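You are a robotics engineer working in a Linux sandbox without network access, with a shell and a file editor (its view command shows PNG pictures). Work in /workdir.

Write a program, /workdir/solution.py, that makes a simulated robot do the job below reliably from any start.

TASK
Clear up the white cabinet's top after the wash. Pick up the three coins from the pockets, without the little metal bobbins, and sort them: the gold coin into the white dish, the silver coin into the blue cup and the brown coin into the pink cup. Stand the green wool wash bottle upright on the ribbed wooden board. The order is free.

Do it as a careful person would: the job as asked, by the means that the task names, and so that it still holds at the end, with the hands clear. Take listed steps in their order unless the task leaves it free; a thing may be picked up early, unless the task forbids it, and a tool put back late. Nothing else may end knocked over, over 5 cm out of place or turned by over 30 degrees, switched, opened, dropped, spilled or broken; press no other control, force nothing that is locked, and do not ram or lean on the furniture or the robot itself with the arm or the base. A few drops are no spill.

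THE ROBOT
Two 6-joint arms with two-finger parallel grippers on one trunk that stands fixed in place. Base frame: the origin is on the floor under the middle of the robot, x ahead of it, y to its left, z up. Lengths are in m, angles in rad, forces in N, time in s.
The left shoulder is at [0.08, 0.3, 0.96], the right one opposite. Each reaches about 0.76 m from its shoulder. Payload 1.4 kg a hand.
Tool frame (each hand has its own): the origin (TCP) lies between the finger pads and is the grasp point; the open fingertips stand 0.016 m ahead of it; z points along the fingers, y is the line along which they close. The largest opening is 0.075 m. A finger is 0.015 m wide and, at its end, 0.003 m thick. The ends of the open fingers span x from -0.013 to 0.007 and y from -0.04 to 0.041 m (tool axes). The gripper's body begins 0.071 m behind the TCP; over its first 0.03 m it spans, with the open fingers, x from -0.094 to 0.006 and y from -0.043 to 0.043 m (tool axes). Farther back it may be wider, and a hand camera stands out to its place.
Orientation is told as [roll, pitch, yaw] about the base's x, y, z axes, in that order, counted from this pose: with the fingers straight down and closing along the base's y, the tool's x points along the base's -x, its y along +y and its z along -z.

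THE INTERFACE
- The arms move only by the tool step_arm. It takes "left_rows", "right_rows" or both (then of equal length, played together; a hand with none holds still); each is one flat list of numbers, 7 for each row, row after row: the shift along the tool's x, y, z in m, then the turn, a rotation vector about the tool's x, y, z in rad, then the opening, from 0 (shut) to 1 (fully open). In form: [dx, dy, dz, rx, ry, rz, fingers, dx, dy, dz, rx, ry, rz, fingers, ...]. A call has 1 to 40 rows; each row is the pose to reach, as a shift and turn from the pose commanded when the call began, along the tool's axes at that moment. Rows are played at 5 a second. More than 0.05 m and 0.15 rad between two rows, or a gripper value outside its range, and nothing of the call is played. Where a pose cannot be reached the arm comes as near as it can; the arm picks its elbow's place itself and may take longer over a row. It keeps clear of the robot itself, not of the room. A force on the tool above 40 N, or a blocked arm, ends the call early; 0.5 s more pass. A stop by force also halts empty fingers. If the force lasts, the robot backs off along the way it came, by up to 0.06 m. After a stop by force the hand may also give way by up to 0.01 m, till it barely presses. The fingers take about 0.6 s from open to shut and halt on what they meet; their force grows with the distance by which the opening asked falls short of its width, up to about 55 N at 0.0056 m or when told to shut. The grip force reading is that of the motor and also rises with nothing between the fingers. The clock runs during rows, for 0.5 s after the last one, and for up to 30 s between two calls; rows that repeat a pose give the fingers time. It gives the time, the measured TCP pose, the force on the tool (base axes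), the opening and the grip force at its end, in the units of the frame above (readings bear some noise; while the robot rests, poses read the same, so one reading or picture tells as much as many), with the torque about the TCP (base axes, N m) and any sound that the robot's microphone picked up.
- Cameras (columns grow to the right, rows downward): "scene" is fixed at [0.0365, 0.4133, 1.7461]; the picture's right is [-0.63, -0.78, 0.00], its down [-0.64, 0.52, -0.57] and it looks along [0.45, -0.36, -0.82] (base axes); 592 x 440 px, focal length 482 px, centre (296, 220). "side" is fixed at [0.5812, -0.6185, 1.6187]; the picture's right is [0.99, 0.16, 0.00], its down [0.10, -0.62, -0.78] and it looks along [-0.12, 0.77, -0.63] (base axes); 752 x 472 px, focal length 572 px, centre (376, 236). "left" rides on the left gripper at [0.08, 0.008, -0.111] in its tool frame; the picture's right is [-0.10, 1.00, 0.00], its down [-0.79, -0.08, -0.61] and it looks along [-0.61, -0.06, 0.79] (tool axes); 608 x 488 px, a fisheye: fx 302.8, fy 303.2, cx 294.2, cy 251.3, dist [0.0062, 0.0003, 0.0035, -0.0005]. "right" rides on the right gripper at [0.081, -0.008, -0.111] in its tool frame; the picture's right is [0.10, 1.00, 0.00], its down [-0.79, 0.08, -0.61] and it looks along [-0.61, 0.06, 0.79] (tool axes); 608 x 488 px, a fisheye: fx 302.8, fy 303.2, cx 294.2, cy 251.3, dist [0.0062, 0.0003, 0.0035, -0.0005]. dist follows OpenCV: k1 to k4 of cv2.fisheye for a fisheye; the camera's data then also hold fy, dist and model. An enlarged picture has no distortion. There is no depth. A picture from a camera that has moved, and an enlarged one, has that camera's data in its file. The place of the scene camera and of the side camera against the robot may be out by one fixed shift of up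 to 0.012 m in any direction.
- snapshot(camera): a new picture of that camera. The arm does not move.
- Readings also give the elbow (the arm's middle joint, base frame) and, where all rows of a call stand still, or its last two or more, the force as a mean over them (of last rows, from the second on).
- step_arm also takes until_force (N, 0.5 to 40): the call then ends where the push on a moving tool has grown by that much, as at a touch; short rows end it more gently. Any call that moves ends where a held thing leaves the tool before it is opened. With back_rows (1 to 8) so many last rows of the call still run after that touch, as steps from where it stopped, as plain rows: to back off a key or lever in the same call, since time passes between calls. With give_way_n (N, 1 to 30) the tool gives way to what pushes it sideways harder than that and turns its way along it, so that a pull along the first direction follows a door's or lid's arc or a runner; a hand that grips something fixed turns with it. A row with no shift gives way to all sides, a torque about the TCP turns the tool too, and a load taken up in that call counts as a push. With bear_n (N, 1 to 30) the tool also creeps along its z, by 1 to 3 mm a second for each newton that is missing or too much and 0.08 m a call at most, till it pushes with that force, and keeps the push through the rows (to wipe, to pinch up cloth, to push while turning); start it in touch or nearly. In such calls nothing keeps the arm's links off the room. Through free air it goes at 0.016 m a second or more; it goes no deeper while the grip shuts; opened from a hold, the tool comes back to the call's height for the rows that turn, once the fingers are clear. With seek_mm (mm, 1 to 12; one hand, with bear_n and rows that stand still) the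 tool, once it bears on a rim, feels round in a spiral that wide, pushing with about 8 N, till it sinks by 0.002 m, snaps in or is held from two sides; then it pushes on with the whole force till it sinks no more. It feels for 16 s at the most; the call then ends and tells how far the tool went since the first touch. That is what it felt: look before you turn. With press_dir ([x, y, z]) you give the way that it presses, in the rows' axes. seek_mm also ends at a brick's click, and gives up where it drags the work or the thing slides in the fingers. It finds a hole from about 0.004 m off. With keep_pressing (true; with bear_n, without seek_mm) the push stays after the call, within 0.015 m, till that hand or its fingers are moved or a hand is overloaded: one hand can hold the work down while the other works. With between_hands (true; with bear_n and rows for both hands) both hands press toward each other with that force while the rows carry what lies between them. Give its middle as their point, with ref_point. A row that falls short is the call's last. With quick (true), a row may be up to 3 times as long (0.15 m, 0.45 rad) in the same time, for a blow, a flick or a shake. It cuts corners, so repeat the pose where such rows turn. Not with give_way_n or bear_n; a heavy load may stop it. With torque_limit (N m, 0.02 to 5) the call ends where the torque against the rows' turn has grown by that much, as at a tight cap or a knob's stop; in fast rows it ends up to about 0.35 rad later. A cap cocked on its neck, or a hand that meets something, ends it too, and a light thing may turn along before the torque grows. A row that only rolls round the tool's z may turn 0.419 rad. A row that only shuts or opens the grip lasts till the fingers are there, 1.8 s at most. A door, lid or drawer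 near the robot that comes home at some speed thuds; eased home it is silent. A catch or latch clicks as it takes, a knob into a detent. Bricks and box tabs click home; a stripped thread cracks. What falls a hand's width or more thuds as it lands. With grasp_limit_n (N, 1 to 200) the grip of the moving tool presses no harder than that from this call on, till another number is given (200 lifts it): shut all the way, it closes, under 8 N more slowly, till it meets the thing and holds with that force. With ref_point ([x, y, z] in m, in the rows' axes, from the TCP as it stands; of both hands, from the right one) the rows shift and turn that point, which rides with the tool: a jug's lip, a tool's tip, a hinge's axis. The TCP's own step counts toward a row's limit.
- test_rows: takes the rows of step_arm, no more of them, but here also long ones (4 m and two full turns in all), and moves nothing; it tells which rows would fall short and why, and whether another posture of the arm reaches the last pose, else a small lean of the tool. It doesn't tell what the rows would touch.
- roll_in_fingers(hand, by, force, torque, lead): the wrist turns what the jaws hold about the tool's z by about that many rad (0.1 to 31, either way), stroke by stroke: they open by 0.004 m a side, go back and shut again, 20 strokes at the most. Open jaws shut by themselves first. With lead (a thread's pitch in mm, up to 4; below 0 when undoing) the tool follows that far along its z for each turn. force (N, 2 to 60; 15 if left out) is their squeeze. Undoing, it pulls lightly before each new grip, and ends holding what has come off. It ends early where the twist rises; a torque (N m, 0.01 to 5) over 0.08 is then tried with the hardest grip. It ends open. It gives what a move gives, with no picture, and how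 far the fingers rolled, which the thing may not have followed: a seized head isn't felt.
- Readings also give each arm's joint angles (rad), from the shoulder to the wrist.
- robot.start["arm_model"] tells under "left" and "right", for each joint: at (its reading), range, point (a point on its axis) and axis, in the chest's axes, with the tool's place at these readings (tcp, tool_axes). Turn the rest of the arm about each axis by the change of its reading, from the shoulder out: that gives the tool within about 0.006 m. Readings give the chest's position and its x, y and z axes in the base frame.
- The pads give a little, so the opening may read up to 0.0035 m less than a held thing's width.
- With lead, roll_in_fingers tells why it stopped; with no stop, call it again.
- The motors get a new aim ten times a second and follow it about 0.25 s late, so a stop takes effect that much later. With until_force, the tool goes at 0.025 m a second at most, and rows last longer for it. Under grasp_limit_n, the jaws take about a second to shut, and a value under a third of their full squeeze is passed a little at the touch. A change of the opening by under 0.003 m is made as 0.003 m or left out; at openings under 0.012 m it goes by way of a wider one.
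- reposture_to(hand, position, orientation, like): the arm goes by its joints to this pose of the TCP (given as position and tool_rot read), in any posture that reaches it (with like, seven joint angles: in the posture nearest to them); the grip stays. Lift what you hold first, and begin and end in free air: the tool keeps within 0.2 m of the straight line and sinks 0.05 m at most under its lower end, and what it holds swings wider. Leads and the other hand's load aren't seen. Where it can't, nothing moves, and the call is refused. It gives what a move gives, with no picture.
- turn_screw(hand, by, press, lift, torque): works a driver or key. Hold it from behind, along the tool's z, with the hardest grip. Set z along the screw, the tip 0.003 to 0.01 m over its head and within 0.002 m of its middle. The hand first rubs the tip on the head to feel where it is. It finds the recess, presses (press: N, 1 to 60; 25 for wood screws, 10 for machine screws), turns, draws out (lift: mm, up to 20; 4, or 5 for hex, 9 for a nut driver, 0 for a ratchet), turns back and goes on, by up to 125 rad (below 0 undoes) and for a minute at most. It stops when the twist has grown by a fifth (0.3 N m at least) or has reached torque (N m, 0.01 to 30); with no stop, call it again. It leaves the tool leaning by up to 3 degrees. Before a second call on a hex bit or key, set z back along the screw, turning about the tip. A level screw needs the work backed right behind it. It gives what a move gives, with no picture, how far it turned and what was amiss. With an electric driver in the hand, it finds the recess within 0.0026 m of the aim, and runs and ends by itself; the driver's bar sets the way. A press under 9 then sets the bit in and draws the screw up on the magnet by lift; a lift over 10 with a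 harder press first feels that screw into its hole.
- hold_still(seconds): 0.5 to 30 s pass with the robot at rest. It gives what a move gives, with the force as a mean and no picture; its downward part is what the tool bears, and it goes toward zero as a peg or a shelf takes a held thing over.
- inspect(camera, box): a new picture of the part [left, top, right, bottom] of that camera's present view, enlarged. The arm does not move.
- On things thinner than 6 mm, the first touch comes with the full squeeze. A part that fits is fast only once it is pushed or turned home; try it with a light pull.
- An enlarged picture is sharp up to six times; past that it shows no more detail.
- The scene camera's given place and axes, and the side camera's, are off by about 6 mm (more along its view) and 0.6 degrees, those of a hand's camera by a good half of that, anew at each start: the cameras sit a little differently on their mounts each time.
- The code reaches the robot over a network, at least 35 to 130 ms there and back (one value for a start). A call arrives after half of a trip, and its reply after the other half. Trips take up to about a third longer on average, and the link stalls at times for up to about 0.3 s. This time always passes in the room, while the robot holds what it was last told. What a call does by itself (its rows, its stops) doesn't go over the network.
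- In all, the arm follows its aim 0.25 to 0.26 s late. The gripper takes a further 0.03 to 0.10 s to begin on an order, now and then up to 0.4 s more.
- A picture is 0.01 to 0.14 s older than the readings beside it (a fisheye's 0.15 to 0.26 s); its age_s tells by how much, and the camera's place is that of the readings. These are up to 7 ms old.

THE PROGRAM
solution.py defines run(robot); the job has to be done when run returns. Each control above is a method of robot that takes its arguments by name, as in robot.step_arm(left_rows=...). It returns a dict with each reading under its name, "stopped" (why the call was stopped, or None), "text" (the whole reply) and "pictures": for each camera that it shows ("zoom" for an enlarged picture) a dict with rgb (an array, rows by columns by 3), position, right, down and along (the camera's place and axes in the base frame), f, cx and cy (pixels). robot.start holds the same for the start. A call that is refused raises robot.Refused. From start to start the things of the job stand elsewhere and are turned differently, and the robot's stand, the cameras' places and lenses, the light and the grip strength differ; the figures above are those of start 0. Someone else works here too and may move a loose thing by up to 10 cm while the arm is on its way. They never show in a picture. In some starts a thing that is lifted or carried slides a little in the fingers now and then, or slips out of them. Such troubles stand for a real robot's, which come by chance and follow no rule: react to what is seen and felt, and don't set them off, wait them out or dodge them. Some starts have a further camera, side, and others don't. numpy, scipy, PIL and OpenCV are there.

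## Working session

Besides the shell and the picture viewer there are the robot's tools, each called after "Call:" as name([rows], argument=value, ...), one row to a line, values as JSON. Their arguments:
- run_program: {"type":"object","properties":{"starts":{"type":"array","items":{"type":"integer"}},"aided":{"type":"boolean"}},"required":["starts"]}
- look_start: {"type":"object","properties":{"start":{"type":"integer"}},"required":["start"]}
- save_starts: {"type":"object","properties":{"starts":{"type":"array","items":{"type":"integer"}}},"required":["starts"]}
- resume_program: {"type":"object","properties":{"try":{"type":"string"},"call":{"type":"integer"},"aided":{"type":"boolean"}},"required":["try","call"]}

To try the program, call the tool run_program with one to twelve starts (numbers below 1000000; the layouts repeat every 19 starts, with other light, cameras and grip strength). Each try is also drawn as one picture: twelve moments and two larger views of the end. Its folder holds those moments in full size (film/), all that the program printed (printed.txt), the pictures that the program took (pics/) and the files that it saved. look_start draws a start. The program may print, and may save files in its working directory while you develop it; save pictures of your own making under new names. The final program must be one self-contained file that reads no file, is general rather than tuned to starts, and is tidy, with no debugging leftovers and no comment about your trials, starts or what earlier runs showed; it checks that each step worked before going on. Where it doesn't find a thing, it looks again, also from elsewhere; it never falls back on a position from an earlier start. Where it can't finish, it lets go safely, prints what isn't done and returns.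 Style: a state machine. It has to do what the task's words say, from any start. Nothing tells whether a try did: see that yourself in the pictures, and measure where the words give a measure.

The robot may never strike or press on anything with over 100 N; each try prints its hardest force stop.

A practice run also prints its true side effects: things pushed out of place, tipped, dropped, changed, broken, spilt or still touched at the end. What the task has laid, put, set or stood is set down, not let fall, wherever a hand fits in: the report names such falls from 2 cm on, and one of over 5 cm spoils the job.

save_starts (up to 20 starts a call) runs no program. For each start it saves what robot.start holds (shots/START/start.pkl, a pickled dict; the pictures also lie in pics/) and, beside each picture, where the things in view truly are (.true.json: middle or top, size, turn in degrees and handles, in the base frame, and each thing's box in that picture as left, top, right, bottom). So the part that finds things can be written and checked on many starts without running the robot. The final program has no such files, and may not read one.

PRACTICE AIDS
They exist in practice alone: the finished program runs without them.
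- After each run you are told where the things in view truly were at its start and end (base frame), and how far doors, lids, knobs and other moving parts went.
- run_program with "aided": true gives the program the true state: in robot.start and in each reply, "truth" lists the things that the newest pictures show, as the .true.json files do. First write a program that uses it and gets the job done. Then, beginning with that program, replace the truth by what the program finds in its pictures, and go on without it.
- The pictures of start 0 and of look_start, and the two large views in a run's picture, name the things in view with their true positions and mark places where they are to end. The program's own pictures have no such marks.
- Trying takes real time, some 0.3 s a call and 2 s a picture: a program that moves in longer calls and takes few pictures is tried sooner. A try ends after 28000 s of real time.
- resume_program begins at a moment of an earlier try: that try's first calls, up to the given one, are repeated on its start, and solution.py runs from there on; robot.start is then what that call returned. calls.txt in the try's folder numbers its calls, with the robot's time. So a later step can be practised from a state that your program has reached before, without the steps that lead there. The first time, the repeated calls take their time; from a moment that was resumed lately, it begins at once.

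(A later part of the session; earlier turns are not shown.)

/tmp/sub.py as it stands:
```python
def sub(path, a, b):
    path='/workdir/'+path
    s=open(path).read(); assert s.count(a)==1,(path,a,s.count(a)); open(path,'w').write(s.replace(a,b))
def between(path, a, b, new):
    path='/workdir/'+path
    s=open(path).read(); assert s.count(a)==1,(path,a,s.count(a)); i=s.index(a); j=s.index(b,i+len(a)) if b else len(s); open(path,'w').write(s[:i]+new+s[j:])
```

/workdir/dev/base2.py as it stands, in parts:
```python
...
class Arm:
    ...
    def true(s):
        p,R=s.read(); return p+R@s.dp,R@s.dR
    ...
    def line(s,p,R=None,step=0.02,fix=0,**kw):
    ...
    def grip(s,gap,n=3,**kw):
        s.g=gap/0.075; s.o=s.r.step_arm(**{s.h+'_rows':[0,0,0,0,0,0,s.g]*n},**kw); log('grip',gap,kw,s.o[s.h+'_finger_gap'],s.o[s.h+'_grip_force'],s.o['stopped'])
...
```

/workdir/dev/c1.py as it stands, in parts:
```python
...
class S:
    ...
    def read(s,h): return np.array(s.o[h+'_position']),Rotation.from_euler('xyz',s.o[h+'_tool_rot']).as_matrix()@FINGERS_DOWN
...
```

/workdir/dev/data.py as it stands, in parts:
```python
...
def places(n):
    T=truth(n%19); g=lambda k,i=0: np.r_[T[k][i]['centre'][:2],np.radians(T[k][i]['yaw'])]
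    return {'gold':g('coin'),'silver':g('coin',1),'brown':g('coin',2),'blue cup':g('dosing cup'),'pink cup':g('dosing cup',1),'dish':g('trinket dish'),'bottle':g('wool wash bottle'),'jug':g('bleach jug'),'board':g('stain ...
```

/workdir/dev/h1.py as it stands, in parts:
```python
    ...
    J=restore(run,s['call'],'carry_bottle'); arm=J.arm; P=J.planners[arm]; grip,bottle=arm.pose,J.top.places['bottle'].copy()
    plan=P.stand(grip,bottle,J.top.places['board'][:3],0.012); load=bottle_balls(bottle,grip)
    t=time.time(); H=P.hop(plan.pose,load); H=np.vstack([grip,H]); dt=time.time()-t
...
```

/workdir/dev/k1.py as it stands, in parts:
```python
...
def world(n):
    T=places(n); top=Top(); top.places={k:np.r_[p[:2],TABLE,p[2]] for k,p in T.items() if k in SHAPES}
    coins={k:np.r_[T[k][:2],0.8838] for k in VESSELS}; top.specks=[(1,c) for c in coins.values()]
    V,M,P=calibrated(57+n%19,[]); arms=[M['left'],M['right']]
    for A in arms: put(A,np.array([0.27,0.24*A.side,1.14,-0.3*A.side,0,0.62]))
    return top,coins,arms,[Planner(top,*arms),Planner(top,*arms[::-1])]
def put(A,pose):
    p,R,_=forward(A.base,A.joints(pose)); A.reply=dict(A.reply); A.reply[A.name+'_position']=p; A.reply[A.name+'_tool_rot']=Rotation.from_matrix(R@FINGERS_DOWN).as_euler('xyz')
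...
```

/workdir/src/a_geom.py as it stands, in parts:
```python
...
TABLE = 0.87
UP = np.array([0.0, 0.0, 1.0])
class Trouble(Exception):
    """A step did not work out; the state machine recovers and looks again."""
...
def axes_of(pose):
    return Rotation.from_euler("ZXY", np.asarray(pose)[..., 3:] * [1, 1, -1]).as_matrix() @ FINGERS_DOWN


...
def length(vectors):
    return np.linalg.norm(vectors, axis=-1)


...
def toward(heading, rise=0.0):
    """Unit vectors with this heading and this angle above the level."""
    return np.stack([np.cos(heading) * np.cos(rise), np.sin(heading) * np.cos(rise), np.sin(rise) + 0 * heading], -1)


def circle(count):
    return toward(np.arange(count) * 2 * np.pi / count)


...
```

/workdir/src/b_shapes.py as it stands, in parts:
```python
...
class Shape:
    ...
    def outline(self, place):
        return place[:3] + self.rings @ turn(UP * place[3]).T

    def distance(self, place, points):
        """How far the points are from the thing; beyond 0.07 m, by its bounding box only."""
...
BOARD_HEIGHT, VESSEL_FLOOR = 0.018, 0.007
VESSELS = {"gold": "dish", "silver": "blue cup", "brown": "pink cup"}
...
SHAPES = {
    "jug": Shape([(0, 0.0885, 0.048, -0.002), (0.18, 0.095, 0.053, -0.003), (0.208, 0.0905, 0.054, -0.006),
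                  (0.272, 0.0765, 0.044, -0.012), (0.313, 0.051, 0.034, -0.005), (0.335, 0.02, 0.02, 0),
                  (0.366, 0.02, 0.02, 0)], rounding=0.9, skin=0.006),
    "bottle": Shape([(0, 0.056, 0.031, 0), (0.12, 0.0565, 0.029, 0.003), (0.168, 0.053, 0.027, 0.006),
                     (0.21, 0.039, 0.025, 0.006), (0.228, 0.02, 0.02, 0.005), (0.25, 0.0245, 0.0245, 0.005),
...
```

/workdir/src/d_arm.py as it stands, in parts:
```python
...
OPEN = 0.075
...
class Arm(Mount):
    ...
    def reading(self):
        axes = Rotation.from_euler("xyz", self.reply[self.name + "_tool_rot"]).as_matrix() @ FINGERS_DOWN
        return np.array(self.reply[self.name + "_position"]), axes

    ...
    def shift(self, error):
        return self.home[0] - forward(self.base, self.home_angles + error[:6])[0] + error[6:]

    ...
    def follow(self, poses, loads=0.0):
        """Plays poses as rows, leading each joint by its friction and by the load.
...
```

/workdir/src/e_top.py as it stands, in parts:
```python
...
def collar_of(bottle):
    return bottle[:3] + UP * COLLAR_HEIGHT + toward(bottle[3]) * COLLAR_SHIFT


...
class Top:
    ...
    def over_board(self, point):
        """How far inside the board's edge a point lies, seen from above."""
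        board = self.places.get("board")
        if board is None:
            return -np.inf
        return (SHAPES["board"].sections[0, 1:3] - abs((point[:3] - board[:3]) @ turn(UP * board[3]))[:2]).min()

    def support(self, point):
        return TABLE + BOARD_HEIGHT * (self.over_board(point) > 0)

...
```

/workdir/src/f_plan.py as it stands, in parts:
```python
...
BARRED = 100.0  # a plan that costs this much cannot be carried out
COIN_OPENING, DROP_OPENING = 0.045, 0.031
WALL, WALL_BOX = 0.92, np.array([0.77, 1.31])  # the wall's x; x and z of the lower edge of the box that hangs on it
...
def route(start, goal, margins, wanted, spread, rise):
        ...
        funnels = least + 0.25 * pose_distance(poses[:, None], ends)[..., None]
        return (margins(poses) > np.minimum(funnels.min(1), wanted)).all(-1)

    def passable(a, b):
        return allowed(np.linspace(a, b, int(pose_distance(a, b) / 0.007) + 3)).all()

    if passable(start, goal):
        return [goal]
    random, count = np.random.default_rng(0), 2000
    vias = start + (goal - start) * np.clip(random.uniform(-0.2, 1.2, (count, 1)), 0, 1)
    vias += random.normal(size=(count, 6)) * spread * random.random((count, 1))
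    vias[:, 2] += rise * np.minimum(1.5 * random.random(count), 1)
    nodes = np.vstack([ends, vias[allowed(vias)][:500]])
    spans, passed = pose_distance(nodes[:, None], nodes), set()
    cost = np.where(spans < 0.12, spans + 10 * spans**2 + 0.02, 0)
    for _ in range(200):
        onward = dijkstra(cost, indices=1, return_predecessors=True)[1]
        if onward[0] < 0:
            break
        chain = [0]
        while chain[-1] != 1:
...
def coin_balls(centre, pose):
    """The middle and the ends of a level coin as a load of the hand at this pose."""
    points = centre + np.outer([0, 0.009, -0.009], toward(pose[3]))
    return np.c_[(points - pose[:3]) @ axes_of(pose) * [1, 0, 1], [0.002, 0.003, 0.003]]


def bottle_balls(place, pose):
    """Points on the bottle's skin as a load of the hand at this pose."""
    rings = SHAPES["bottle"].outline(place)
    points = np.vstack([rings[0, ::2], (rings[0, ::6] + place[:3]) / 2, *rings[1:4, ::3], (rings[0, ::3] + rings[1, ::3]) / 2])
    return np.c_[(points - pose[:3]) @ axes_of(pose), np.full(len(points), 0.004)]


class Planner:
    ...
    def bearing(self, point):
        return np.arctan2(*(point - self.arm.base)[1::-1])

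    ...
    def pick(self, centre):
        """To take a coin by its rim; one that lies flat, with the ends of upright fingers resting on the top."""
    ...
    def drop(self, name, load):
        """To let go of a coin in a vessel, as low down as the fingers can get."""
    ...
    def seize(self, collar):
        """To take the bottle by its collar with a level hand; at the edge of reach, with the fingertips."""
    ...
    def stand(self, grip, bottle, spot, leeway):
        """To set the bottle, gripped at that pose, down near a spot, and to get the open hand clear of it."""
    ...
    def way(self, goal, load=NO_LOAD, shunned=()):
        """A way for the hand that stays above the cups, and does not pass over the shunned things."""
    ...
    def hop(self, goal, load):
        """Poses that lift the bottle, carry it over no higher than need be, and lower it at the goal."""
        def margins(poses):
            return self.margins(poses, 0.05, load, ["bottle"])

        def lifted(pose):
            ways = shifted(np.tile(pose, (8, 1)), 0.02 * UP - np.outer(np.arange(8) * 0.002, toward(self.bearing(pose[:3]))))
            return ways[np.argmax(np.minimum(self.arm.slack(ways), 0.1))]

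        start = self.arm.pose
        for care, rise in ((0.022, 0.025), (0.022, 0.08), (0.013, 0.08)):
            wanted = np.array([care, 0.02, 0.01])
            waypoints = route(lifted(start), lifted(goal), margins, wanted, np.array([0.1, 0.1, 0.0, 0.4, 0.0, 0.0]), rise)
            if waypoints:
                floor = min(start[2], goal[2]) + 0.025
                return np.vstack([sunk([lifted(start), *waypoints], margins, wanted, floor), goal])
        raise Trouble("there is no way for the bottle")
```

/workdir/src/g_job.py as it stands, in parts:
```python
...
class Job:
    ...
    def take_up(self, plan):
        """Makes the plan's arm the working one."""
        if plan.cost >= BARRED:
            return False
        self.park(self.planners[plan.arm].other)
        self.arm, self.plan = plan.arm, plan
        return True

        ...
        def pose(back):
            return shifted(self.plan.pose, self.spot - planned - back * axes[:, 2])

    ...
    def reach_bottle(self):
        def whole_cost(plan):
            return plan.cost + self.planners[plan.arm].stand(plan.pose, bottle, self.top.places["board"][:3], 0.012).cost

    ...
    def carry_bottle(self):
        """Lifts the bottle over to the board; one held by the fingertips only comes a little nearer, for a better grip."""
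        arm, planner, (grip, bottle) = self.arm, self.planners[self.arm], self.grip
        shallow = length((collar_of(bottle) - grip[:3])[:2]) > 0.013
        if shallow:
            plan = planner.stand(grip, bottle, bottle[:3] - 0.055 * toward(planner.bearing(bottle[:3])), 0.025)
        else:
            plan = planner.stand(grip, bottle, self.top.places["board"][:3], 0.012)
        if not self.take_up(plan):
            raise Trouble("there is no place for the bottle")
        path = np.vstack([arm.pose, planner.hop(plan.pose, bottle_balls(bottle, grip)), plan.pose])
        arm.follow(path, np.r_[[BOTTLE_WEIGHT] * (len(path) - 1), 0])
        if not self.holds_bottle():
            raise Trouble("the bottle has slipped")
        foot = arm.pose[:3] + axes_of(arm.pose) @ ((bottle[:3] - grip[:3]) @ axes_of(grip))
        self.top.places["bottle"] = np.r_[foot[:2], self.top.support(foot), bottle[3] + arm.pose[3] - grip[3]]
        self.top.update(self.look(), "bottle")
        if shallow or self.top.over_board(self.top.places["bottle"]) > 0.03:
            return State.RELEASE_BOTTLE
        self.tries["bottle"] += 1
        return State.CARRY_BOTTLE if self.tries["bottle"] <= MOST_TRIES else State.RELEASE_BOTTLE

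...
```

```bash
cd /workdir && python3 dev/sum.py 032 | sed -E 's/ -> \[/>[/g' | cut -c1-250; grep -h errs runs/032*/log.txt | sed -E 's/\} .*//' | tr -d "'" | cut -c1-200; sed -n 1,60p runs/032_start88/log.txt | cut -c1-170 | grep -v "^CHOOSE\|errs"
```

```text
032_start60 h[-3 2 -1]>[-1 0 -1] 1 l:gold 0.889>0.879 | h[-1 1 0]>[-1 1 0] 0 l:brown 0.94>0.875 | h[0 0 -1]>[0 0 -1] 0 l:silver 0.941>0.875 | B 0.0  tilt 1.724 h[-3 0 0]>[-3 0 0] 0 gap 0.0473 hop 15 lift 93 END 117 189.5
032_start86 h[1 0 1]>[1 0 1] 0 r:gold 0.91>0.879 | h[0 2 0]>[-1 0 -2] 1 l:brown 0.941>0.875 | h[-2 -1 -1]>[-2 -1 -1] 0 r:silver 0.943>0.875 | B 0.0  tilt 1.683 h[-2 0 0]>[-2 0 0] 0 gap 0.0474 hop 11 lift 49 END 117 180.6
032_start88 h[-2 -1 -1]>[-2 -1 -1] 0 r:gold 0.909>0.879 | h[-1 0 2]>[-1 0 2] 0 r:brown 0.942>0.875 | h[0 -1 1]>[0 -1 1] 0 r:silver 0.941>0.875 | B 0.0  tilt 1.65 h[-4 0 0]>[-1 0 0] 1 gap 0.0478 hop 9 lift 49 END 148 241.4
032_start89 h[4 0 4]>[0 -1 -2] 1 r:gold 0.921>0.879 | h[-1 0 0]>[-1 0 0] 0 l:brown 0.932>0.875 | h[2 -3 1]>[0 -2 -2] 1 r:silver 0.94>0.875 | B 4.0  tilt 1.879 h[-2 0 0]>[-2 0 0] 0 gap 0.0473 hop 9 lift 49 END 118 184.2
032_start90 h[-1 -1 0]>[-1 -1 0] 0 l:brown 0.941>0.886 | h[0 1 1]>[0 1 1] 0 r:gold 0.891>0.879 | h[-1 0 0]>[-1 0 0] 0 r:silver 0.941>0.875 | B 0.0  tilt 1.652 h[-2 0 0]>[-2 0 0] 0 gap 0.0477 hop 10 lift 47 END 116 183.2
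032_start91 h[0 -1 1]>[0 -1 1] 0 l:brown 0.937>0.875 | h[-1 2 1]>[-1 2 1] 0 l:gold 0.895>0.879 | h[-1 1 1]>[-1 1 1] 0 l:silver 0.943>0.875 | B 0.3  tilt 1.82 h[-2 0 1]>[-2 0 1] 0 gap 0.0473 hop 14 lift 90 END 117 190.9
032_start92 h[0 1 2]>[0 1 2] 0 l:brown 0.941>0.875 | h[-1 -1 0]>[-1 -1 0] 0 r:gold 0.895>0.879 | h[-4 1 0]>[0 -1 -1] 1 r:silver 0.94>0.875 | B 0.2  tilt 1.662 h[-3 1 -1]>[-3 1 -1] 0 gap 0.0473 hop 15 lift 92 END 118 184.8
032_start93 h[0 -1 0]>[0 -1 0] 0 r:brown 0.942>0.875 | h[-1 0 0]>[-1 0 0] 0 r:gold 0.891>0.879 | h[0 -1 0]>[0 -1 0] 0 r:silver 0.942>0.875 | B 0.0  tilt 1.649 h[-2 0 0]>[-2 0 0] 0 gap 0.0479 hop 9 lift 49 END 116 182.1
032_start94 h[-1 -2 -1]>[-1 -1 -1] 1 r:gold 0.89>0.879 | h[0 1 0]>[0 1 0] 0 l:brown 0.942>0.875 | h[-4 -1 -1]>[-1 -1 -1] 1 r:silver 0.939>0.875 | B 1.3  tilt 1.755 h[-2 0 1]>[-2 0 1] 0 gap 0.0471 hop 14 lift 93 
   [SURVEY call 114 moved {'bottle': ([0.428, 0.289], '[-5 -2]')}] END 118 182.1
032_start95 h[0 -2 0]>[-1 0 -1] 1 r:gold 0.893>0.879 | h[0 1 -1]>[0 1 -1] 0 l:brown 0.941>0.875 | h[-1 1 -1]>[-1 1 -1] 0 l:silver 0.947>0.875 | B 0.0  tilt 1.664 h[-3 0 0]>[0 0 0] 1 gap 0.0475 hop 14 lift 93 
   [SURVEY call 115 moved {'bottle': ([0.427, 0.349], '[-5 -2]')}] END 119 190.3
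   errs {jug: [ 1 -1], bottle: [ 3 -8], board: [ 1 -1], blue cup: [ 0 -2], pink cup: [-1 -1], dish: [ 0 -2]
   errs {jug: [-1  3], bottle: [-2 -4], board: [-3 -3], blue cup: [-4 -2], pink cup: [-4 -3], dish: [-6 -2]
   errs {jug: [ 3 -2], bottle: [ 6 -2], board: [ 2 -3], blue cup: [-1 -2], pink cup: [-1 -3], dish: [-1 -3]
   errs {jug: None, bottle: [-16  -1], board: [-5  1], blue cup: [-2  1], pink cup: [-4  0], dish: [-4  2]
   errs {jug: [-5 -2], bottle: [-7  1], board: [-4  0], blue cup: [-5  1], pink cup: [-6  0], dish: [-11   1]
   errs {jug: [1 2], bottle: [2 6], board: [2 1], blue cup: [0 0], pink cup: [1 0], dish: [2 1]
   errs {jug: [-7 -7], bottle: [-17  -6], board: [-5 -5], blue cup: [-7 -2], pink cup: [-8 -3], dish: [-11   1]
   errs {jug: [5 7], bottle: [2 0], board: [ 5 -1], blue cup: [ 2 -1], pink cup: [ 2 -2], dish: [ 0 -2]
   errs {jug: [-5  0], bottle: [-7 -1], board: [-3  0], blue cup: [-3  1], pink cup: [-3  1], dish: [0 2]
   errs {jug: [-4 -2], bottle: [-7 -1], board: [-1 -1], blue cup: [-5 -2], pink cup: [-6 -2], dish: [-5 -2]
CALIBRATE call 0 t 0 cpu 0  
   moved {'dish': ([0.76, -0.174], '[-1 -3]')}
   specks 0.74(0.532,-0.152) 0.72(0.510,0.008) 0.63(0.516,-0.078) 0.50(0.422,0.544) 0.49(0.500,0.542) 0.49(0.462,0.544) stands False
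REACH_COIN call 13 t 17 cpu 4  
   plan 0.9 right [ 0.525 -0.153  0.889  0.126  0.     0.676] q [ 0.34  0.53  1.62  0.4  -0.15  0.09]
READ_COIN call 14 t 25 cpu 5 right 
   coin gold [ 0.532 -0.15   0.884] d [0 2 0] tool [-4  2 58] err [0 0 1]
REACH_COIN call 18 t 25 cpu 6 right gold
   plan 1.0 right [ 0.526 -0.151  0.889  0.098  0.     0.67 ] q [ 0.35  0.54  1.6   0.41 -0.17  0.12]
GRIP_COIN call 18 t 25 cpu 7 right gold
   coin gold [ 0.534 -0.15   0.883] d [ 2  0 -1] tool [-5  0 28] err [2 0 0]
   coin none [ 0.534 -0.15   0.883]
   home [-2 -1 -1] -> [-2 -1 -1] 0
   fingers 0.000: gap 0.0450 -> 0.0234 at [ 0.529 -0.149  0.887  0.097  0.001  0.674] ([0.532, -0.15, 0.883], 0) -> ([0.532, -0.146, 0.883], 0)
CARRY_COIN call 26 t 38 cpu 9 right gold
   plan 4.7 right [ 0.751 -0.169  0.913 -1.698  1.015 -0.159] q [ 0.15  1.15  0.8   0.24 -0.1   1.64]
RELEASE_COIN call 30 t 47 cpu 11 right gold
   fingers 0.000: gap 0.0234 -> 0.0234 at [ 0.752 -0.168  0.912 -1.71   1.017 -0.168] ([0.753, -0.169, 0.909], 70) -> ([0.754, -0.169, 0.909], 70)
   fingers 0.031: gap 0.0234 -> 0.0314 at [ 0.752 -0.167  0.911 -1.707  1.015 -0.167] ([0.754, -0.169, 0.909], 70) -> ([0.78, -0.16, 0.879], 180)
SURVEY call 37 t 56 cpu 12 right gold
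   specks 0.73(0.508,0.010) 0.53(0.516,-0.078) 0.48(0.514,0.542) 0.48(0.436,0.540) 0.47(0.528,-0.146) 0.43(0.384,0.544) stands False
REACH_COIN call 41 t 64 cpu 13 right 
   plan 0.3 right [0.503 0.007 0.89  0.48  0.    0.53 ] q [ 0.61  0.87  0.99  0.83 -0.08  0.03]
READ_COIN call 42 t 70 cpu 13 right 
   coin brown [0.511 0.011 0.887] d [3 1 3] tool [-9  1 56] err [-1  1  4]
REACH_COIN call 46 t 70 cpu 15 right brown
   plan 0.4 right [0.506 0.008 0.892 0.497 0.    0.548] q [ 0.61  0.86  1.    0.81 -0.07  0.01]
GRIP_COIN call 46 t 70 cpu 15 right brown
   coin brown [0.513 0.009 0.886] d [ 2 -2  0] tool [-5 -4 27] err [ 1 -1  3]
   coin brown [0.514 0.009 0.886] d [0 1 0] tool [-3  0 10] err [ 2 -1  3]
   home [-1  0  2] -> [-1  0  2] 0
   fingers 0.000: gap 0.0453 -> 0.0234 at [ 0.51   0.007  0.892  0.501 -0.003  0.555] ([0.512, 0.01, 0.883], 0) -> ([0.514, 0.011, 0.883], 0)
CARRY_COIN call 54 t 84 cpu 17 right brown
   plan 5.5 right [ 0.569  0.043  0.946  0.361 -0.007  0.924] q [ 0.64  0.84  1.    0.46 -0.24  0.08]
RELEASE_COIN call 58 t 87 cpu 19 right brown
   pin pink cup 1.00 [0.577 0.045 0.874] d [1 0 4] tool [67  0 83] err [ 1 -3]
   fingers 0.000: gap 0.0234 -> 0.0234 at [ 0.572  0.045  0.95   0.362 -0.002  0.932] ([0.576, 0.05, 0.942], 22) -> ([0.577, 0.05, 0.942], 22)
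   fingers 0.031: gap 0.0234 -> 0.0314 at [ 0.572  0.045  0.949  0.36  -0.003  0.932] ([0.577, 0.05, 0.942], 22) -> ([0.571, 0.047, 0.875], 0)
SURVEY call 65 t 99 cpu 20 right brown
   specks 0.63(0.514,0.000) 0.54(0.518,-0.074) 0.49(0.434,0.540) 0.48(0.526,-0.148) 0.47(0.512,0.542) 0.43(0.394,0.544) stands False
REACH_COIN call 69 t 104 cpu 21 right 
   plan 0.2 right [ 0.513 -0.075  0.89   0.201  0.     0.451] q [ 0.48  0.8   1.09  0.89 -0.14  0.17]
READ_COIN call 70 t 110 cpu 21 right 
   coin silver [ 0.512 -0.07   0.885] d [-6  4  1] tool [-1  5 55] err [0 0 2]
REACH_COIN call 74 t 110 cpu 23 right silver
   plan 0.2 right [ 0.507 -0.073  0.892  0.458  0.     0.438] q [ 0.47  0.78  1.11  0.88 -0.02 -0.07]
GRIP_COIN call 75 t 115 cpu 24 right silver
   coin silver [ 0.513 -0.072  0.885] d [ 1 -1  0] tool [-10  -2  24] err [ 1 -2  2]
   coin silver [ 0.513 -0.072  0.885] d [ 0  0 -1] tool [-2 -1  9] err [ 1 -2  2]
   home [ 0 -1  1] -> [ 0 -1  1] 0
   fingers 0.000: gap 0.0453 -> 0.0234 at [ 0.511 -0.073  0.892  0.461 -0.002  0.444] ([0.512, -0.07, 0.883], 0) -> ([0.512, -0.069, 0.883], 0)
CARRY_COIN call 83 t 127 cpu 26 right silver
   plan 5.3 right [ 0.586 -0.142  0.946 -0.493  0.028  0.917] q [ 0.44  0.74  1.14  0.66 -0.7   0.62]
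RELEASE_COIN call 87 t 132 cpu 28 right silver
   pin blue cup 0.99 [ 0.592 -0.142  0.871] d [0 2 1] tool [79  2 73] err [0 0]
   fingers 0.000: gap 0.0234 -> 0.0234 at [ 0.586 -0.139  0.947 -0.495  0.024  0.914] ([0.589, -0.139, 0.941], 28) -> ([0.589, -0.139, 0.941], 27)
```

```bash
cd /workdir && cat dev/k1.py; nproc; ls shots/0; python3 - <<'EOF'
import json,glob,numpy as np
np.set_printoptions(precision=3,suppress=True,linewidth=200)
for n in range(19):
    T={}
    L=[]
    for f in glob.glob(f'/workdir/shots/{n}/pics/*.true.json'):
        d=json.load(open(f)); d=d if isinstance(d,list) else d.get('things',d)
        for t in d:
            if not any(t['name']==u['name'] and t['centre']==u['centre'] for u in L): L.append(t)
    g=lambda s:sorted([t['centre'][:2] for t in L if t['name']==s],key=lambda c:c[1])
    c=np.array(g('coin')); cup=np.array(g('dosing cup')); dish=np.array(g('trinket dish')); b=np.array(g('wool wash bottle')); bo=np.array(g('stain board')); j=np.array(g('bleach jug'))
    D=lambda a,b:np.linalg.norm(a[:,None]-b,axis=-1).min()
    S=np.array([[0.08,0.3],[0.08,-0.3]])
    print(n,'coin-cup %.3f coin-dish %.3f cup-cup %.3f cup-dish %.3f b-cup %.3f b-jug %.3f bo-jug %.3f bo-cup %.3f bo-coin %.3f'%(D(c,cup),D(c,dish),D(cup[:1],cup[1:]),D(cup,dish),D(b,cup),D(b,j),D(bo,j),D(bo,cup),D(bo,c)),'reach',np.array([D(x[None],S) for x in (*dish,*cup,*b,*bo)]),j[0])
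EOF
```

```text
exec(open('dev/lib.py').read())
def world(n):
    T=places(n); top=Top(); top.places={k:np.r_[p[:2],TABLE,p[2]] for k,p in T.items() if k in SHAPES}
    coins={k:np.r_[T[k][:2],0.8838] for k in VESSELS}; top.specks=[(1,c) for c in coins.values()]
    V,M,P=calibrated(57+n%19,[]); arms=[M['left'],M['right']]
    for A in arms: put(A,np.array([0.27,0.24*A.side,1.14,-0.3*A.side,0,0.62]))
    return top,coins,arms,[Planner(top,*arms),Planner(top,*arms[::-1])]
def put(A,pose):
    p,R,_=forward(A.base,A.joints(pose)); A.reply=dict(A.reply); A.reply[A.name+'_position']=p; A.reply[A.name+'_tool_rot']=Rotation.from_matrix(R@FINGERS_DOWN).as_euler('xyz')
if __name__=='__main__':
  for n in map(int,sys.argv[1:]):
    top,coins,arms,PL=world(n); print('==',n,[(A.shift(A.error)*1000).round() for A in arms])
    for k,c in coins.items():
        t=time.time(); opts=[(p.pick(c),p.drop(VESSELS[k]),p) for p in PL]; a,b,p=min(opts,key=lambda o:o[0].cost+o[1].cost); t=time.time()-t
        A=p.arm; post=A.pose; t1=time.time(); W=[]
        try:
            A.opening=0.045; A.reply[A.name+'_finger_gap']=0.024; W.append(p.way(a.hover)); put(A,a.hover); A.opening=0; W.append(p.way(b.hover,COIN_IN_HAND,[v for v in VESSELS.values() if v!=VESSELS[k] and v!='dish'])); put(A,b.hover); A.opening=0.031; W.append(p.way(post))
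        except Trouble as e: print(e)
        put(A,post); coin=b.pose[:3]+axes_of(b.pose)@COIN_IN_HAND[0,:3]-top.places[VESSELS[k]][:3]
        print(k[:4],A.name[0],np.array([[o[0].cost,o[1].cost] for o in opts]).ravel().round(1),a.pose[3:],b.pose[3:],(coin*1000).round(),'q',A.joints(b.pose)[2:],[len(w) for w in W],'%.1f %.1f'%(t,time.time()-t1))
    B=top.places['bottle']; t=time.time(); opts=[]
    for p in PL:
        s=p.seize(B[:3]+UP*COLLAR_HEIGHT+0.005*toward(B[3])); opts.append((s,p.stand(s.pose,B,top.places['board'][:3],0.012),p))
    a,b,p=min(opts,key=lambda o:o[0].cost+o[1].cost); A=p.arm; t=time.time()-t; t1=time.time(); post=A.pose; W=[]; H=np.zeros((1,6))
    try:
        A.opening=OPEN; W.append(p.way(a.hover)); put(A,a.pose); H=p.hop(b.pose,bottle_balls(B,a.pose))
        A.aim=A.reading(); A.send=lambda rows,**k:W.append(rows); A.follow(np.vstack([a.pose,H,b.pose]),np.r_[[9.0]*(len(H)+1),0])
    except Trouble as e: print(e)
    print('bott',A.name[0],np.array([[o[0].cost,o[1].cost] for o in opts]).ravel().round(1),a.pose[3:],'short %.0f'%(1000*length(a.pose[:2]-B[:2]-0.005*toward(B[3])[:2])),'q',A.joints(a.pose)[2:],A.joints(b.pose)[1:],'lift %.0f'%((H[:,2].max()-a.pose[2])*1000),[len(w) for w in W],'%.1f %.1f'%(t,time.time()-t1))
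2
pics
start.pkl
0 coin-cup 0.209 coin-dish 0.174 cup-cup 0.089 cup-dish 0.155 b-cup 0.106 b-jug 0.200 bo-jug 0.182 bo-cup 0.257 bo-coin 0.220 reach [0.606 0.621 0.572 0.669 0.363] [0.62  0.369]
1 coin-cup 0.060 coin-dish 0.123 cup-cup 0.102 cup-dish 0.249 b-cup 0.307 b-jug 0.317 bo-jug 0.179 bo-cup 0.196 bo-coin 0.254 reach [0.43  0.515 0.423 0.749 0.375] [0.62  0.369]
2 coin-cup 0.112 coin-dish 0.105 cup-cup 0.151 cup-dish 0.141 b-cup 0.203 b-jug 0.233 bo-jug 0.262 bo-cup 0.134 bo-coin 0.202 reach [0.575 0.69  0.556 0.683 0.511] [0.72  0.469]
3 coin-cup 0.107 coin-dish 0.178 cup-cup 0.127 cup-dish 0.274 b-cup 0.215 b-jug 0.343 bo-jug 0.184 bo-cup 0.246 bo-coin 0.288 reach [0.526 0.486 0.508 0.705 0.393] [0.62  0.469]
4 coin-cup 0.148 coin-dish 0.170 cup-cup 0.096 cup-dish 0.144 b-cup 0.169 b-jug 0.284 bo-jug 0.219 bo-cup 0.189 bo-coin 0.194 reach [0.68  0.698 0.668 0.724 0.513] [0.62  0.419]
5 coin-cup 0.101 coin-dish 0.146 cup-cup 0.140 cup-dish 0.194 b-cup 0.137 b-jug 0.245 bo-jug 0.141 bo-cup 0.331 bo-coin 0.294 reach [0.582 0.689 0.552 0.671 0.461] [0.67  0.419]
6 coin-cup 0.084 coin-dish 0.114 cup-cup 0.118 cup-dish 0.257 b-cup 0.256 b-jug 0.537 bo-jug 0.245 bo-cup 0.157 bo-coin 0.233 reach [0.56  0.567 0.499 0.752 0.618] [0.57  0.319]
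7 coin-cup 0.079 coin-dish 0.179 cup-cup 0.155 cup-dish 0.155 b-cup 0.203 b-jug 0.395 bo-jug 0.258 bo-cup 0.167 bo-coin 0.189 reach [0.538 0.553 0.507 0.751 0.379] [0.62  0.369]
8 coin-cup 0.148 coin-dish 0.234 cup-cup 0.252 cup-dish 0.177 b-cup 0.152 b-jug 0.280 bo-jug 0.200 bo-cup 0.184 bo-coin 0.208 reach [0.576 0.583 0.53  0.665 0.357] [0.62  0.369]
9 coin-cup 0.095 coin-dish 0.166 cup-cup 0.196 cup-dish 0.166 b-cup 0.152 b-jug 0.339 bo-jug 0.296 bo-cup 0.236 bo-coin 0.180 reach [0.611 0.568 0.587 0.729 0.356] [0.57  0.419]
10 coin-cup 0.082 coin-dish 0.224 cup-cup 0.105 cup-dish 0.165 b-cup 0.169 b-jug 0.308 bo-jug 0.280 bo-cup 0.186 bo-coin 0.156 reach [0.728 0.597 0.61  0.693 0.427] [0.57  0.419]
11 coin-cup 0.136 coin-dish 0.116 cup-cup 0.131 cup-dish 0.172 b-cup 0.191 b-jug 0.382 bo-jug 0.199 bo-cup 0.207 bo-coin 0.238 reach [0.441 0.508 0.503 0.685 0.318] [0.57  0.319]
12 coin-cup 0.061 coin-dish 0.230 cup-cup 0.191 cup-dish 0.171 b-cup 0.175 b-jug 0.285 bo-jug 0.259 bo-cup 0.185 bo-coin 0.197 reach [0.693 0.536 0.556 0.655 0.407] [0.62  0.419]
13 coin-cup 0.096 coin-dish 0.214 cup-cup 0.232 cup-dish 0.117 b-cup 0.194 b-jug 0.428 bo-jug 0.226 bo-cup 0.144 bo-coin 0.211 reach [0.712 0.595 0.563 0.756 0.538] [0.67  0.469]
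14 coin-cup 0.083 coin-dish 0.271 cup-cup 0.085 cup-dish 0.195 b-cup 0.181 b-jug 0.223 bo-jug 0.164 bo-cup 0.225 bo-coin 0.219 reach [0.636 0.468 0.479 0.589 0.347] [0.57  0.319]
15 coin-cup 0.112 coin-dish 0.195 cup-cup 0.134 cup-dish 0.199 b-cup 0.132 b-jug 0.314 bo-jug 0.149 bo-cup 0.194 bo-coin 0.234 reach [0.636 0.586 0.462 0.713 0.418] [0.62  0.469]
16 coin-cup 0.077 coin-dish 0.217 cup-cup 0.107 cup-dish 0.222 b-cup 0.259 b-jug 0.229 bo-jug 0.150 bo-cup 0.159 bo-coin 0.199 reach [0.566 0.473 0.445 0.677 0.348] [0.57  0.319]
17 coin-cup 0.135 coin-dish 0.257 cup-cup 0.153 cup-dish 0.227 b-cup 0.100 b-jug 0.265 bo-jug 0.186 bo-cup 0.214 bo-coin 0.317 reach [0.598 0.626 0.475 0.6   0.383] [0.62  0.369]
18 coin-cup 0.112 coin-dish 0.117 cup-cup 0.131 cup-dish 0.203 b-cup 0.232 b-jug 0.165 bo-jug 0.190 bo-cup 0.195 bo-coin 0.221 reach [0.506 0.62  0.494 0.658 0.366] [0.62  0.369]
```

```bash
cd /workdir && cat > dev/k2.py <<'EOF'
import sys; A_=sys.argv[1:]; __name__='x'; exec(open('/workdir/dev/k1.py').read())
import copy
W={}
def layout(seed):
    R=np.random.default_rng(seed); n=seed%19
    if n not in W: W[n]=world(n)
    top,coins0,arms,PL=W[n]; P0=W.setdefault((n,0),copy.deepcopy(top.places)); S=np.array([[0.08,0.3],[0.08,-0.3]])
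    while True:
        P={k:p+(np.r_[R.normal(0,0.045,2),0,R.uniform(0,6.3)] if k!='jug' else 0) for k,p in P0.items()}
        d=np.r_[R.normal(0,0.025,2),0]; C={k:c+d for k,c in coins0.items()}; c=np.array(list(C.values()))[:,:2]
        D=lambda a,b:length(P[a][:2]-P[b][:2]); Dc=lambda a:length(c-P[a][:2]).min(); reach=lambda k:length(S-P[k][:2]).min()
        gap=lambda a,b:SHAPES[a].distance(P[a],SHAPES[b].outline(P[b]).reshape(-1,3)).min()
        cups=['blue cup','pink cup']
        if (min(map(Dc,cups))>0.058 and Dc('dish')>0.09 and D(*cups)>0.08 and all(D(k,'dish')>0.105 and D(k,'bottle')>0.098 and D(k,'board')>0.135 and D(k,'jug')>0.15 for k in cups)
            and gap('jug','bottle')>0.02 and gap('jug','board')>0.003 and Dc('board')>0.14 and D('bottle','board')>0.16 and D('bottle','dish')>0.13 and D('dish','board')>0.2 and Dc('bottle')>0.15
            and all(reach(k)<r for k,r in zip(['dish',*cups,'bottle','board'],[0.73,0.70,0.68,0.76,0.63])) and P['bottle'][0]<0.83 and P['board'][0]>0.39 and c[:,0].min()>0.385 and all(P[k][0]>0.44 for k in cups)): break
    top.places=P; top.specks=[(1,c) for c in C.values()]
    return top,C,arms,PL
def test(seed):
    top,coins,arms,PL=layout(seed); out=[]
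    for k,c in coins.items():
        opts=[]
        for p in PL:
            a=p.pick(c); L=coin_balls(c,a.pose); opts.append((a,p.drop(VESSELS[k],L),p,L))
        a,b,p,L=min(opts,key=lambda o:o[0].cost+o[1].cost); A=p.arm; post=A.pose
        if a.cost+b.cost>=BARRED: out.append('%s BARRED %s'%(k,np.array([[o[0].cost,o[1].cost] for o in opts]).ravel().round())); continue
        try:
            A.opening=0.045; A.reply[A.name+'_finger_gap']=0.024; p.way(a.hover); put(A,a.hover); A.opening=0; p.way(b.hover,L,[v for v in VESSELS.values() if v!=VESSELS[k]]); put(A,b.hover); A.opening=0.031; p.way(post)
        except Trouble as e: out.append(f'{k} {e}')
        put(A,post); h=(b.pose[:3]+axes_of(b.pose)@L[0,:3])[2]-0.879
        if k=='gold' and h>0.042: out.append('gold high %.0f'%(h*1000))
    B=top.places['bottle']; opts=[]
    for p in PL:
        s=p.seize(collar_of(B)); opts.append((s,p.stand(s.pose,B,top.places['board'][:3],0.012),p))
    a,b,p=min(opts,key=lambda o:o[0].cost+o[1].cost); A=p.arm; post=A.pose; rows=[]
    short=length(a.pose[:2]-collar_of(B)[:2])
    if short>0.013: b=p.stand(a.pose,B,B[:3]-0.055*toward(p.bearing(B[:3])),0.025); out.append('(shallow)')
    if a.cost+b.cost>=BARRED: out.append('bottle BARRED %s %.0f'%(np.array([[o[0].cost,o[1].cost] for o in opts]).ravel().round(),b.cost))
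    else:
        try:
            A.opening=OPEN; p.way(a.hover); put(A,a.pose); H=p.hop(b.pose,bottle_balls(B,a.pose))
            A.aim=A.reading(); A.send=lambda r,**k:rows.append(len(r)); A.follow(np.vstack([a.pose,H,b.pose]),np.r_[[9.0]*(len(H)+1),0])
            if rows[0]>32: out.append('rows %d'%rows[0])
            put(A,b.hover); B0=B.copy(); foot=b.pose[:3]+axes_of(b.pose)@((B[:3]-a.pose[:3])@axes_of(a.pose)); top.places['bottle']=np.r_[foot,B[3]+b.pose[3]-a.pose[3]]; p.way(post); top.places['bottle']=B0
        except Trouble as e: out.append(f'bottle {e}')
    put(A,post)
    return out
if A_ and A_[0]!='none':
    for seed in (range(*map(int,A_[0].split(':'))) if ':' in A_[0] else map(int,A_)):
        o=test(seed)
        if o: print(seed,*o,flush=True)
EOF
export OMP_NUM_THREADS=1 OPENBLAS_NUM_THREADS=1; (timeout 560 python3 dev/k2.py 0:160:2 > /tmp/k2a.txt 2>&1 &) ; timeout 560 python3 dev/k2.py 1:160:2 > /tmp/k2b.txt 2>&1; sleep 10; cat /tmp/k2a.txt /tmp/k2b.txt
```

```text
28 (shallow)
30 (shallow)
54 bottle BARRED [280.   0. 281.   0.] 0
58 (shallow)
76 bottle BARRED [280.   0. 280. 560.] 0
82 bottle BARRED [280.   1.   0. 560.] 1
92 bottle there is no way for the bottle
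114 (shallow)
9 (shallow)
13 gold high 44
23 (shallow)
37 bottle BARRED [281.   0. 280. 560.] 0
45 (shallow)
83 (shallow)
89 gold BARRED [  2. 282.   0. 281.]
95 bottle there is no way for the bottle
97 (shallow)
```

```bash
cd /workdir && cat > dev/k3.py <<'EOF'
import sys; seeds=list(map(int,sys.argv[1:])); sys.argv=['x','none']; exec(open('/workdir/dev/k2.py').read())
tiles=[]
for seed in seeds:
    top,C,arms,PL=layout(seed); P=top.places
    im=np.full((380,520,3),255,np.uint8); px=lambda p:np.c_[(0.65-p[...,1].ravel())*480,(0.98-p[...,0].ravel())*480].astype(np.int32)
    for k,p in P.items(): cv2.polylines(im,[cv2.convexHull(px(SHAPES[k].outline(p)))],True,(0,0,0),1)
    for c in C.values(): cv2.circle(im,tuple(px(c)[0].tolist()),6,(0,0,0),1)
    for A in arms:
        cv2.line(im,tuple(px(A.base)[0].tolist()),tuple(px(P['bottle'][:3])[0].tolist()),(200,200,255))
    cv2.putText(im,str(seed),(5,15),0,0.5,(0,0,0)); tiles.append(im)
    print(seed,{k:np.array([length(P[k][:2]-A.base[:2]-[0.02,0]) for A in arms]).round(3).tolist() for k in('bottle','board','dish')},[(A.shift(A.error)*1000).round() for A in arms])
while len(tiles)%2: tiles.append(tiles[0]*0)
cv2.imwrite('/tmp/k3.png',np.vstack([np.hstack(tiles[i:i+2]) for i in range(0,len(tiles),2)]))
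EOF
python3 dev/k3.py 54 76 82 37 92 95 89
```

```text
54 {'bottle': [0.74, 0.909], 'board': [0.337, 0.64], 'dish': [0.711, 0.573]} [array([12.,  5., -2.]), array([ 9., -2.,  2.])]
76 {'bottle': [0.708, 0.927], 'board': [0.383, 0.743], 'dish': [0.636, 0.576]} [array([-11.,  -0.,   3.]), array([-5.,  1.,  2.])]
82 {'bottle': [0.846, 0.692], 'board': [0.626, 0.765], 'dish': [0.796, 0.544]} [array([ 9.,  7., -2.]), array([7., 0., 1.])]
37 {'bottle': [0.69, 0.916], 'board': [0.352, 0.758], 'dish': [0.716, 0.52]} [array([-5.,  7.,  1.]), array([ 8.,  4., -0.])]
92 {'bottle': [0.71, 0.864], 'board': [0.379, 0.776], 'dish': [0.71, 0.578]} [array([12.,  5., -2.]), array([ 9., -2.,  2.])]
95 {'bottle': [0.708, 0.893], 'board': [0.353, 0.766], 'dish': [0.616, 0.588]} [array([-11.,  -0.,   3.]), array([-5.,  1.,  2.])]
89 {'bottle': [0.744, 0.773], 'board': [0.581, 0.755], 'dish': [0.786, 0.709]} [array([11., -1.,  1.]), array([14.,  1.,  4.])]
```

View /tmp/k3.png

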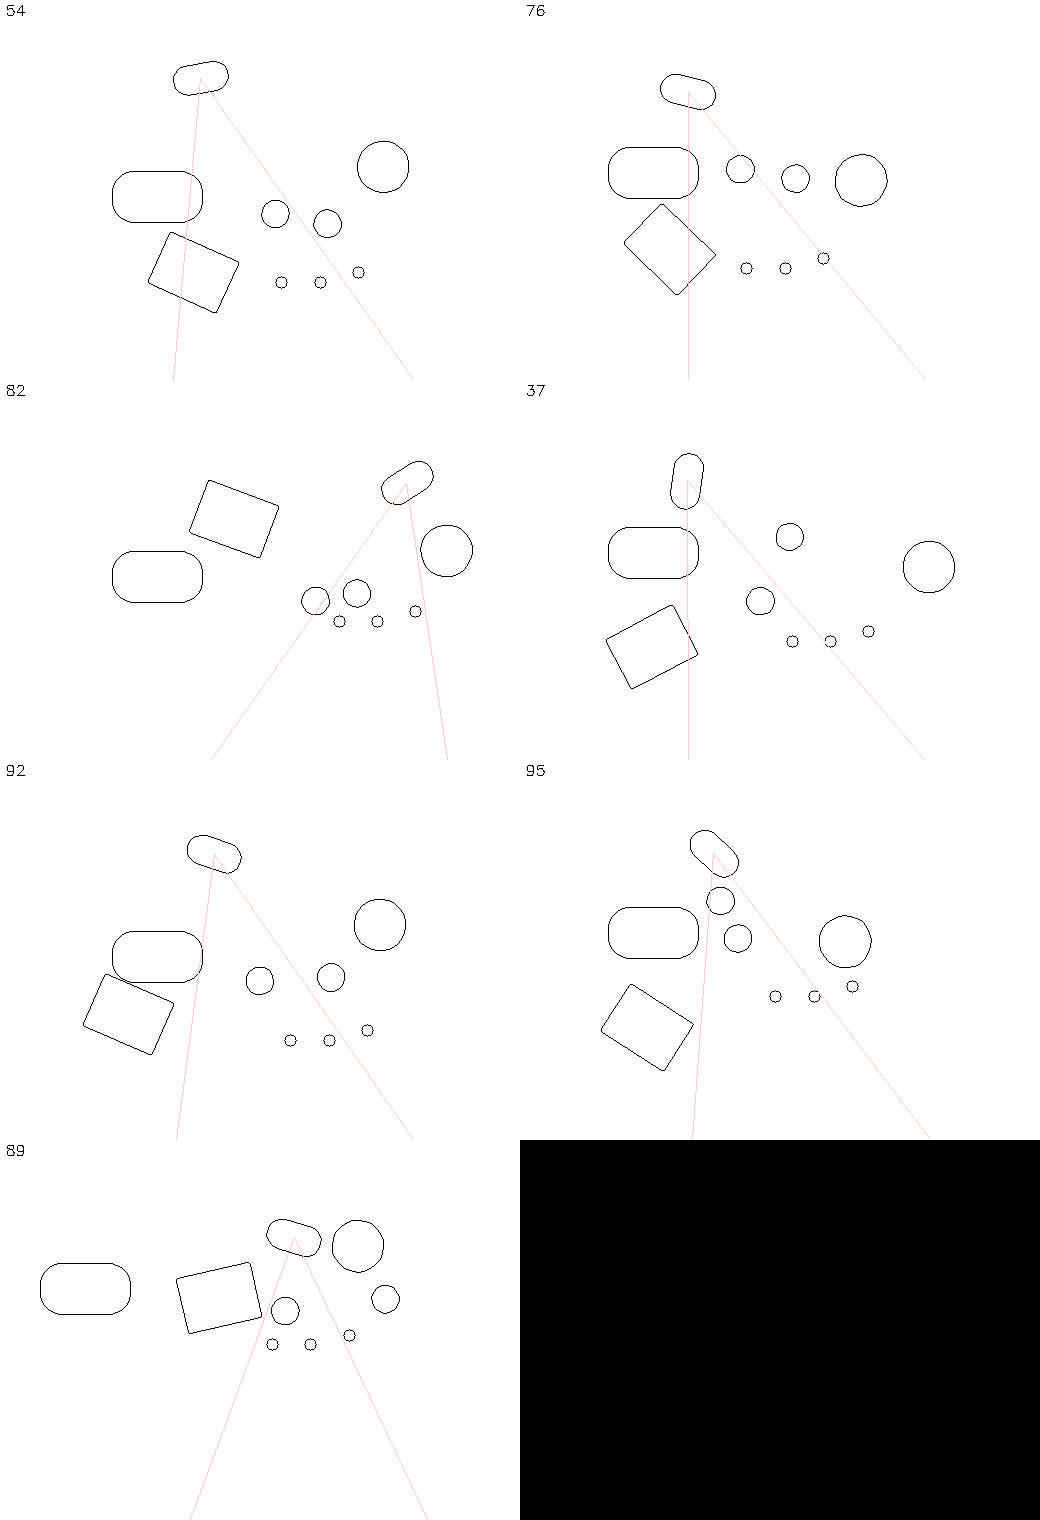

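```bash
cd /workdir && cat > /tmp/e3.py <<'EOF'
exec(open('/tmp/sub.py').read())
f='src/f_plan.py'
sub(f,'''    random, count = np.random.default_rng(0), 2000
    vias = start + (goal - start) * np.clip(random.uniform(-0.2, 1.2, (count, 1)), 0, 1)
    vias += random.normal(size=(count, 6)) * spread * random.random((count, 1))
    vias[:, 2] += rise * np.minimum(1.5 * random.random(count), 1)
''','''    count = 2000
    vias = start + (goal - start) * np.clip(DRAWS.uniform(-0.2, 1.2, (count, 1)), 0, 1)
    vias += DRAWS.normal(size=(count, 6)) * spread * DRAWS.random((count, 1))
    vias[:, 2] += rise * np.minimum(1.5 * DRAWS.random(count), 1)
''')
sub(f,'''COIN_OPENING, DROP_OPENING =''','''DRAWS = np.random.default_rng(0)
COIN_OPENING, DROP_OPENING =''')
sub(f,'''for care, rise in ((0.022, 0.025), (0.022, 0.08), (0.013, 0.08)):''','''for care, rise, width in ((0.022, 0.025, 0.1), (0.022, 0.08, 0.1), (0.022, 0.09, 0.2), (0.013, 0.08, 0.1), (0.013, 0.09, 0.2)):''')
sub(f,'np.array([0.1, 0.1, 0.0, 0.4, 0.0, 0.0]), rise)','np.array([width, width, 0, 0.4, 0, 0]), rise)')
g='src/g_job.py'
between(g,'''        """Lifts the bottle over to the board;''','''        if not self.take_up(plan):
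            raise Trouble("there is no place''','''        """Lifts the bottle over to the board, or to a stop on the way for a better grip or for the other hand."""
        arm, planner, (grip, bottle) = self.arm, self.planners[self.arm], self.grip
        board = self.top.places["board"][:3]
        plan = direct = planner.stand(grip, bottle, board, 0.012)
        if length((collar_of(bottle) - grip[:3])[:2]) > 0.013:
            plan = planner.stand(grip, bottle, bottle[:3] - 0.055 * toward(planner.bearing(bottle[:3])), 0.025)
        elif direct.cost >= BARRED:
            plan = planner.stand(grip, bottle, (bottle[:3] + board) / 2, 0.1, beside_board=True)
''')
sub(g,'if shallow or self.top.over_board','if plan is not direct or self.top.over_board')
EOF
python3 /tmp/e3.py; grep -n "def stand" -A18 src/f_plan.py
```

```text
186:    def stand(self, grip, bottle, spot, leeway):
187-        """To set the bottle, gripped at that pose, down near a spot, and to get the open hand clear of it."""
188-        load, foot = bottle_balls(bottle, grip), (bottle[:3] - grip[:3]) @ axes_of(grip)
189-        but = ["bottle", "board"] if self.top.over_board(spot) > 0 else ["bottle"]
190-
191-        def judge(heading, dx, dy, rise):
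192-            heading = self.bearing(spot) + heading
193-            feet = np.r_[spot[:2], self.top.support(spot)] + leeway * np.c_[dx, dy, 0 * dx]
194-            poses = np.c_[feet, heading, np.tile(grip[4:], (len(dx), 1))]
195-            poses = shifted(poses, -axes_of(poses) @ foot)
196-            hovers = shifted(poses, 0.07 * toward(heading + np.pi, rise))
197-            costs = (self.cost(poses, shifted(poses, np.tile(0.02 * UP, (len(dx), 1))), OPEN, load, but)
198-                     + self.cost(poses, hovers, OPEN, but=but) + dx**2 + dy**2 + 0.3 * rise + 0.3 * (heading - grip[3])**2)
199-            return costs, poses, hovers
200-
201-        return cheapest(self.arm, judge, [-1.2, -1, -1, 0.0], [1.2, 1, 1, 1.3])
202-
203-    def way(self, goal, load=NO_LOAD, shunned=()):
204-        """A way for the hand that stays above the cups, and does not pass over the shunned things."""
```

```bash
cd /workdir && cat > /tmp/e4.py <<'EOF'
exec(open('/tmp/sub.py').read())
f='src/f_plan.py'
sub(f,'''    def stand(self, grip, bottle, spot, leeway):
        """To set the bottle, gripped at that pose, down near a spot, and to get the open hand clear of it."""
        load, foot = bottle_balls(bottle, grip), (bottle[:3] - grip[:3]) @ axes_of(grip)
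        but = ["bottle", "board"] if self.top.over_board(spot) > 0 else ["bottle"]
''','''    def stand(self, grip, bottle, stop=None, leeway=0.012):
        """To set the bottle, gripped at that pose, down on the board or near a stop, and to get the open hand clear of it."""
        load, foot = bottle_balls(bottle, grip), (bottle[:3] - grip[:3]) @ axes_of(grip)
        spot = self.top.places["board"][:3] + UP * BOARD_HEIGHT if stop is None else np.r_[stop[:2], TABLE]
        but = ["bottle", "board"] if stop is None else ["bottle"]
''')
sub(f,'feet = np.r_[spot[:2], self.top.support(spot)] + leeway','feet = spot + leeway')
g='src/g_job.py'
sub(g,'''        board = self.top.places["board"][:3]
        plan = direct = planner.stand(grip, bottle, board, 0.012)
''','''        plan = direct = planner.stand(grip, bottle)
''')
sub(g,'(bottle[:3] + board) / 2, 0.1, beside_board=True)','(bottle + self.top.places["board"]) / 2, 0.1)')
sub(g,'return plan.cost + self.planners[plan.arm].stand(plan.pose, bottle, self.top.places["board"][:3], 0.012).cost','return plan.cost + min(self.planners[plan.arm].stand(plan.pose, bottle).cost, BARRED / 2)')
k='dev/k2.py'
sub(k,"p.stand(s.pose,B,top.places['board'][:3],0.012)","p.stand(s.pose,B)")
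sub(k,"a,b,p=min(opts,key=lambda o:o[0].cost+o[1].cost); A=p.arm; post=A.pose; rows=[]","a,b,p=min(opts,key=lambda o:o[0].cost+min(o[1].cost,50)); A=p.arm; post=A.pose; rows=[]")
sub(k,"out.append('(shallow)')\n","out.append('(shallow)')\n    elif b.cost>=BARRED: b=p.stand(a.pose,B,(B+top.places['board'])/2,0.1); out.append('(relay %s %s)'%(B[:2],b.pose[:2]))\n")
sub('dev/h1.py',"P.stand(grip,bottle,J.top.places['board'][:3],0.012)","P.stand(grip,bottle)")
EOF
python3 /tmp/e4.py; export OMP_NUM_THREADS=1; python3 dev/k2.py 82 92 95 28 9;  (timeout 500 python3 dev/k2.py 160:400:2 > /tmp/k2a.txt 2>&1 &) ; timeout 500 python3 dev/k2.py 161:400:2 > /tmp/k2b.txt 2>&1; sleep 5; cat /tmp/k2a.txt /tmp/k2b.txt | grep -v "^[0-9]* (shallow)$"
```

```text
82 (relay [ 0.76 -0.2 ] [ 0.71 -0.03])
95 bottle there is no way for the bottle
28 (shallow)
9 (shallow)
236 (shallow) bottle BARRED [215.   2. 280.   1.] 0
161 bottle BARRED [280.   0. 280.   0.] 0
183 gold high 43
221 gold BARRED [280. 281.   0. 281.]
241 gold BARRED [281. 282.   0. 281.]
```

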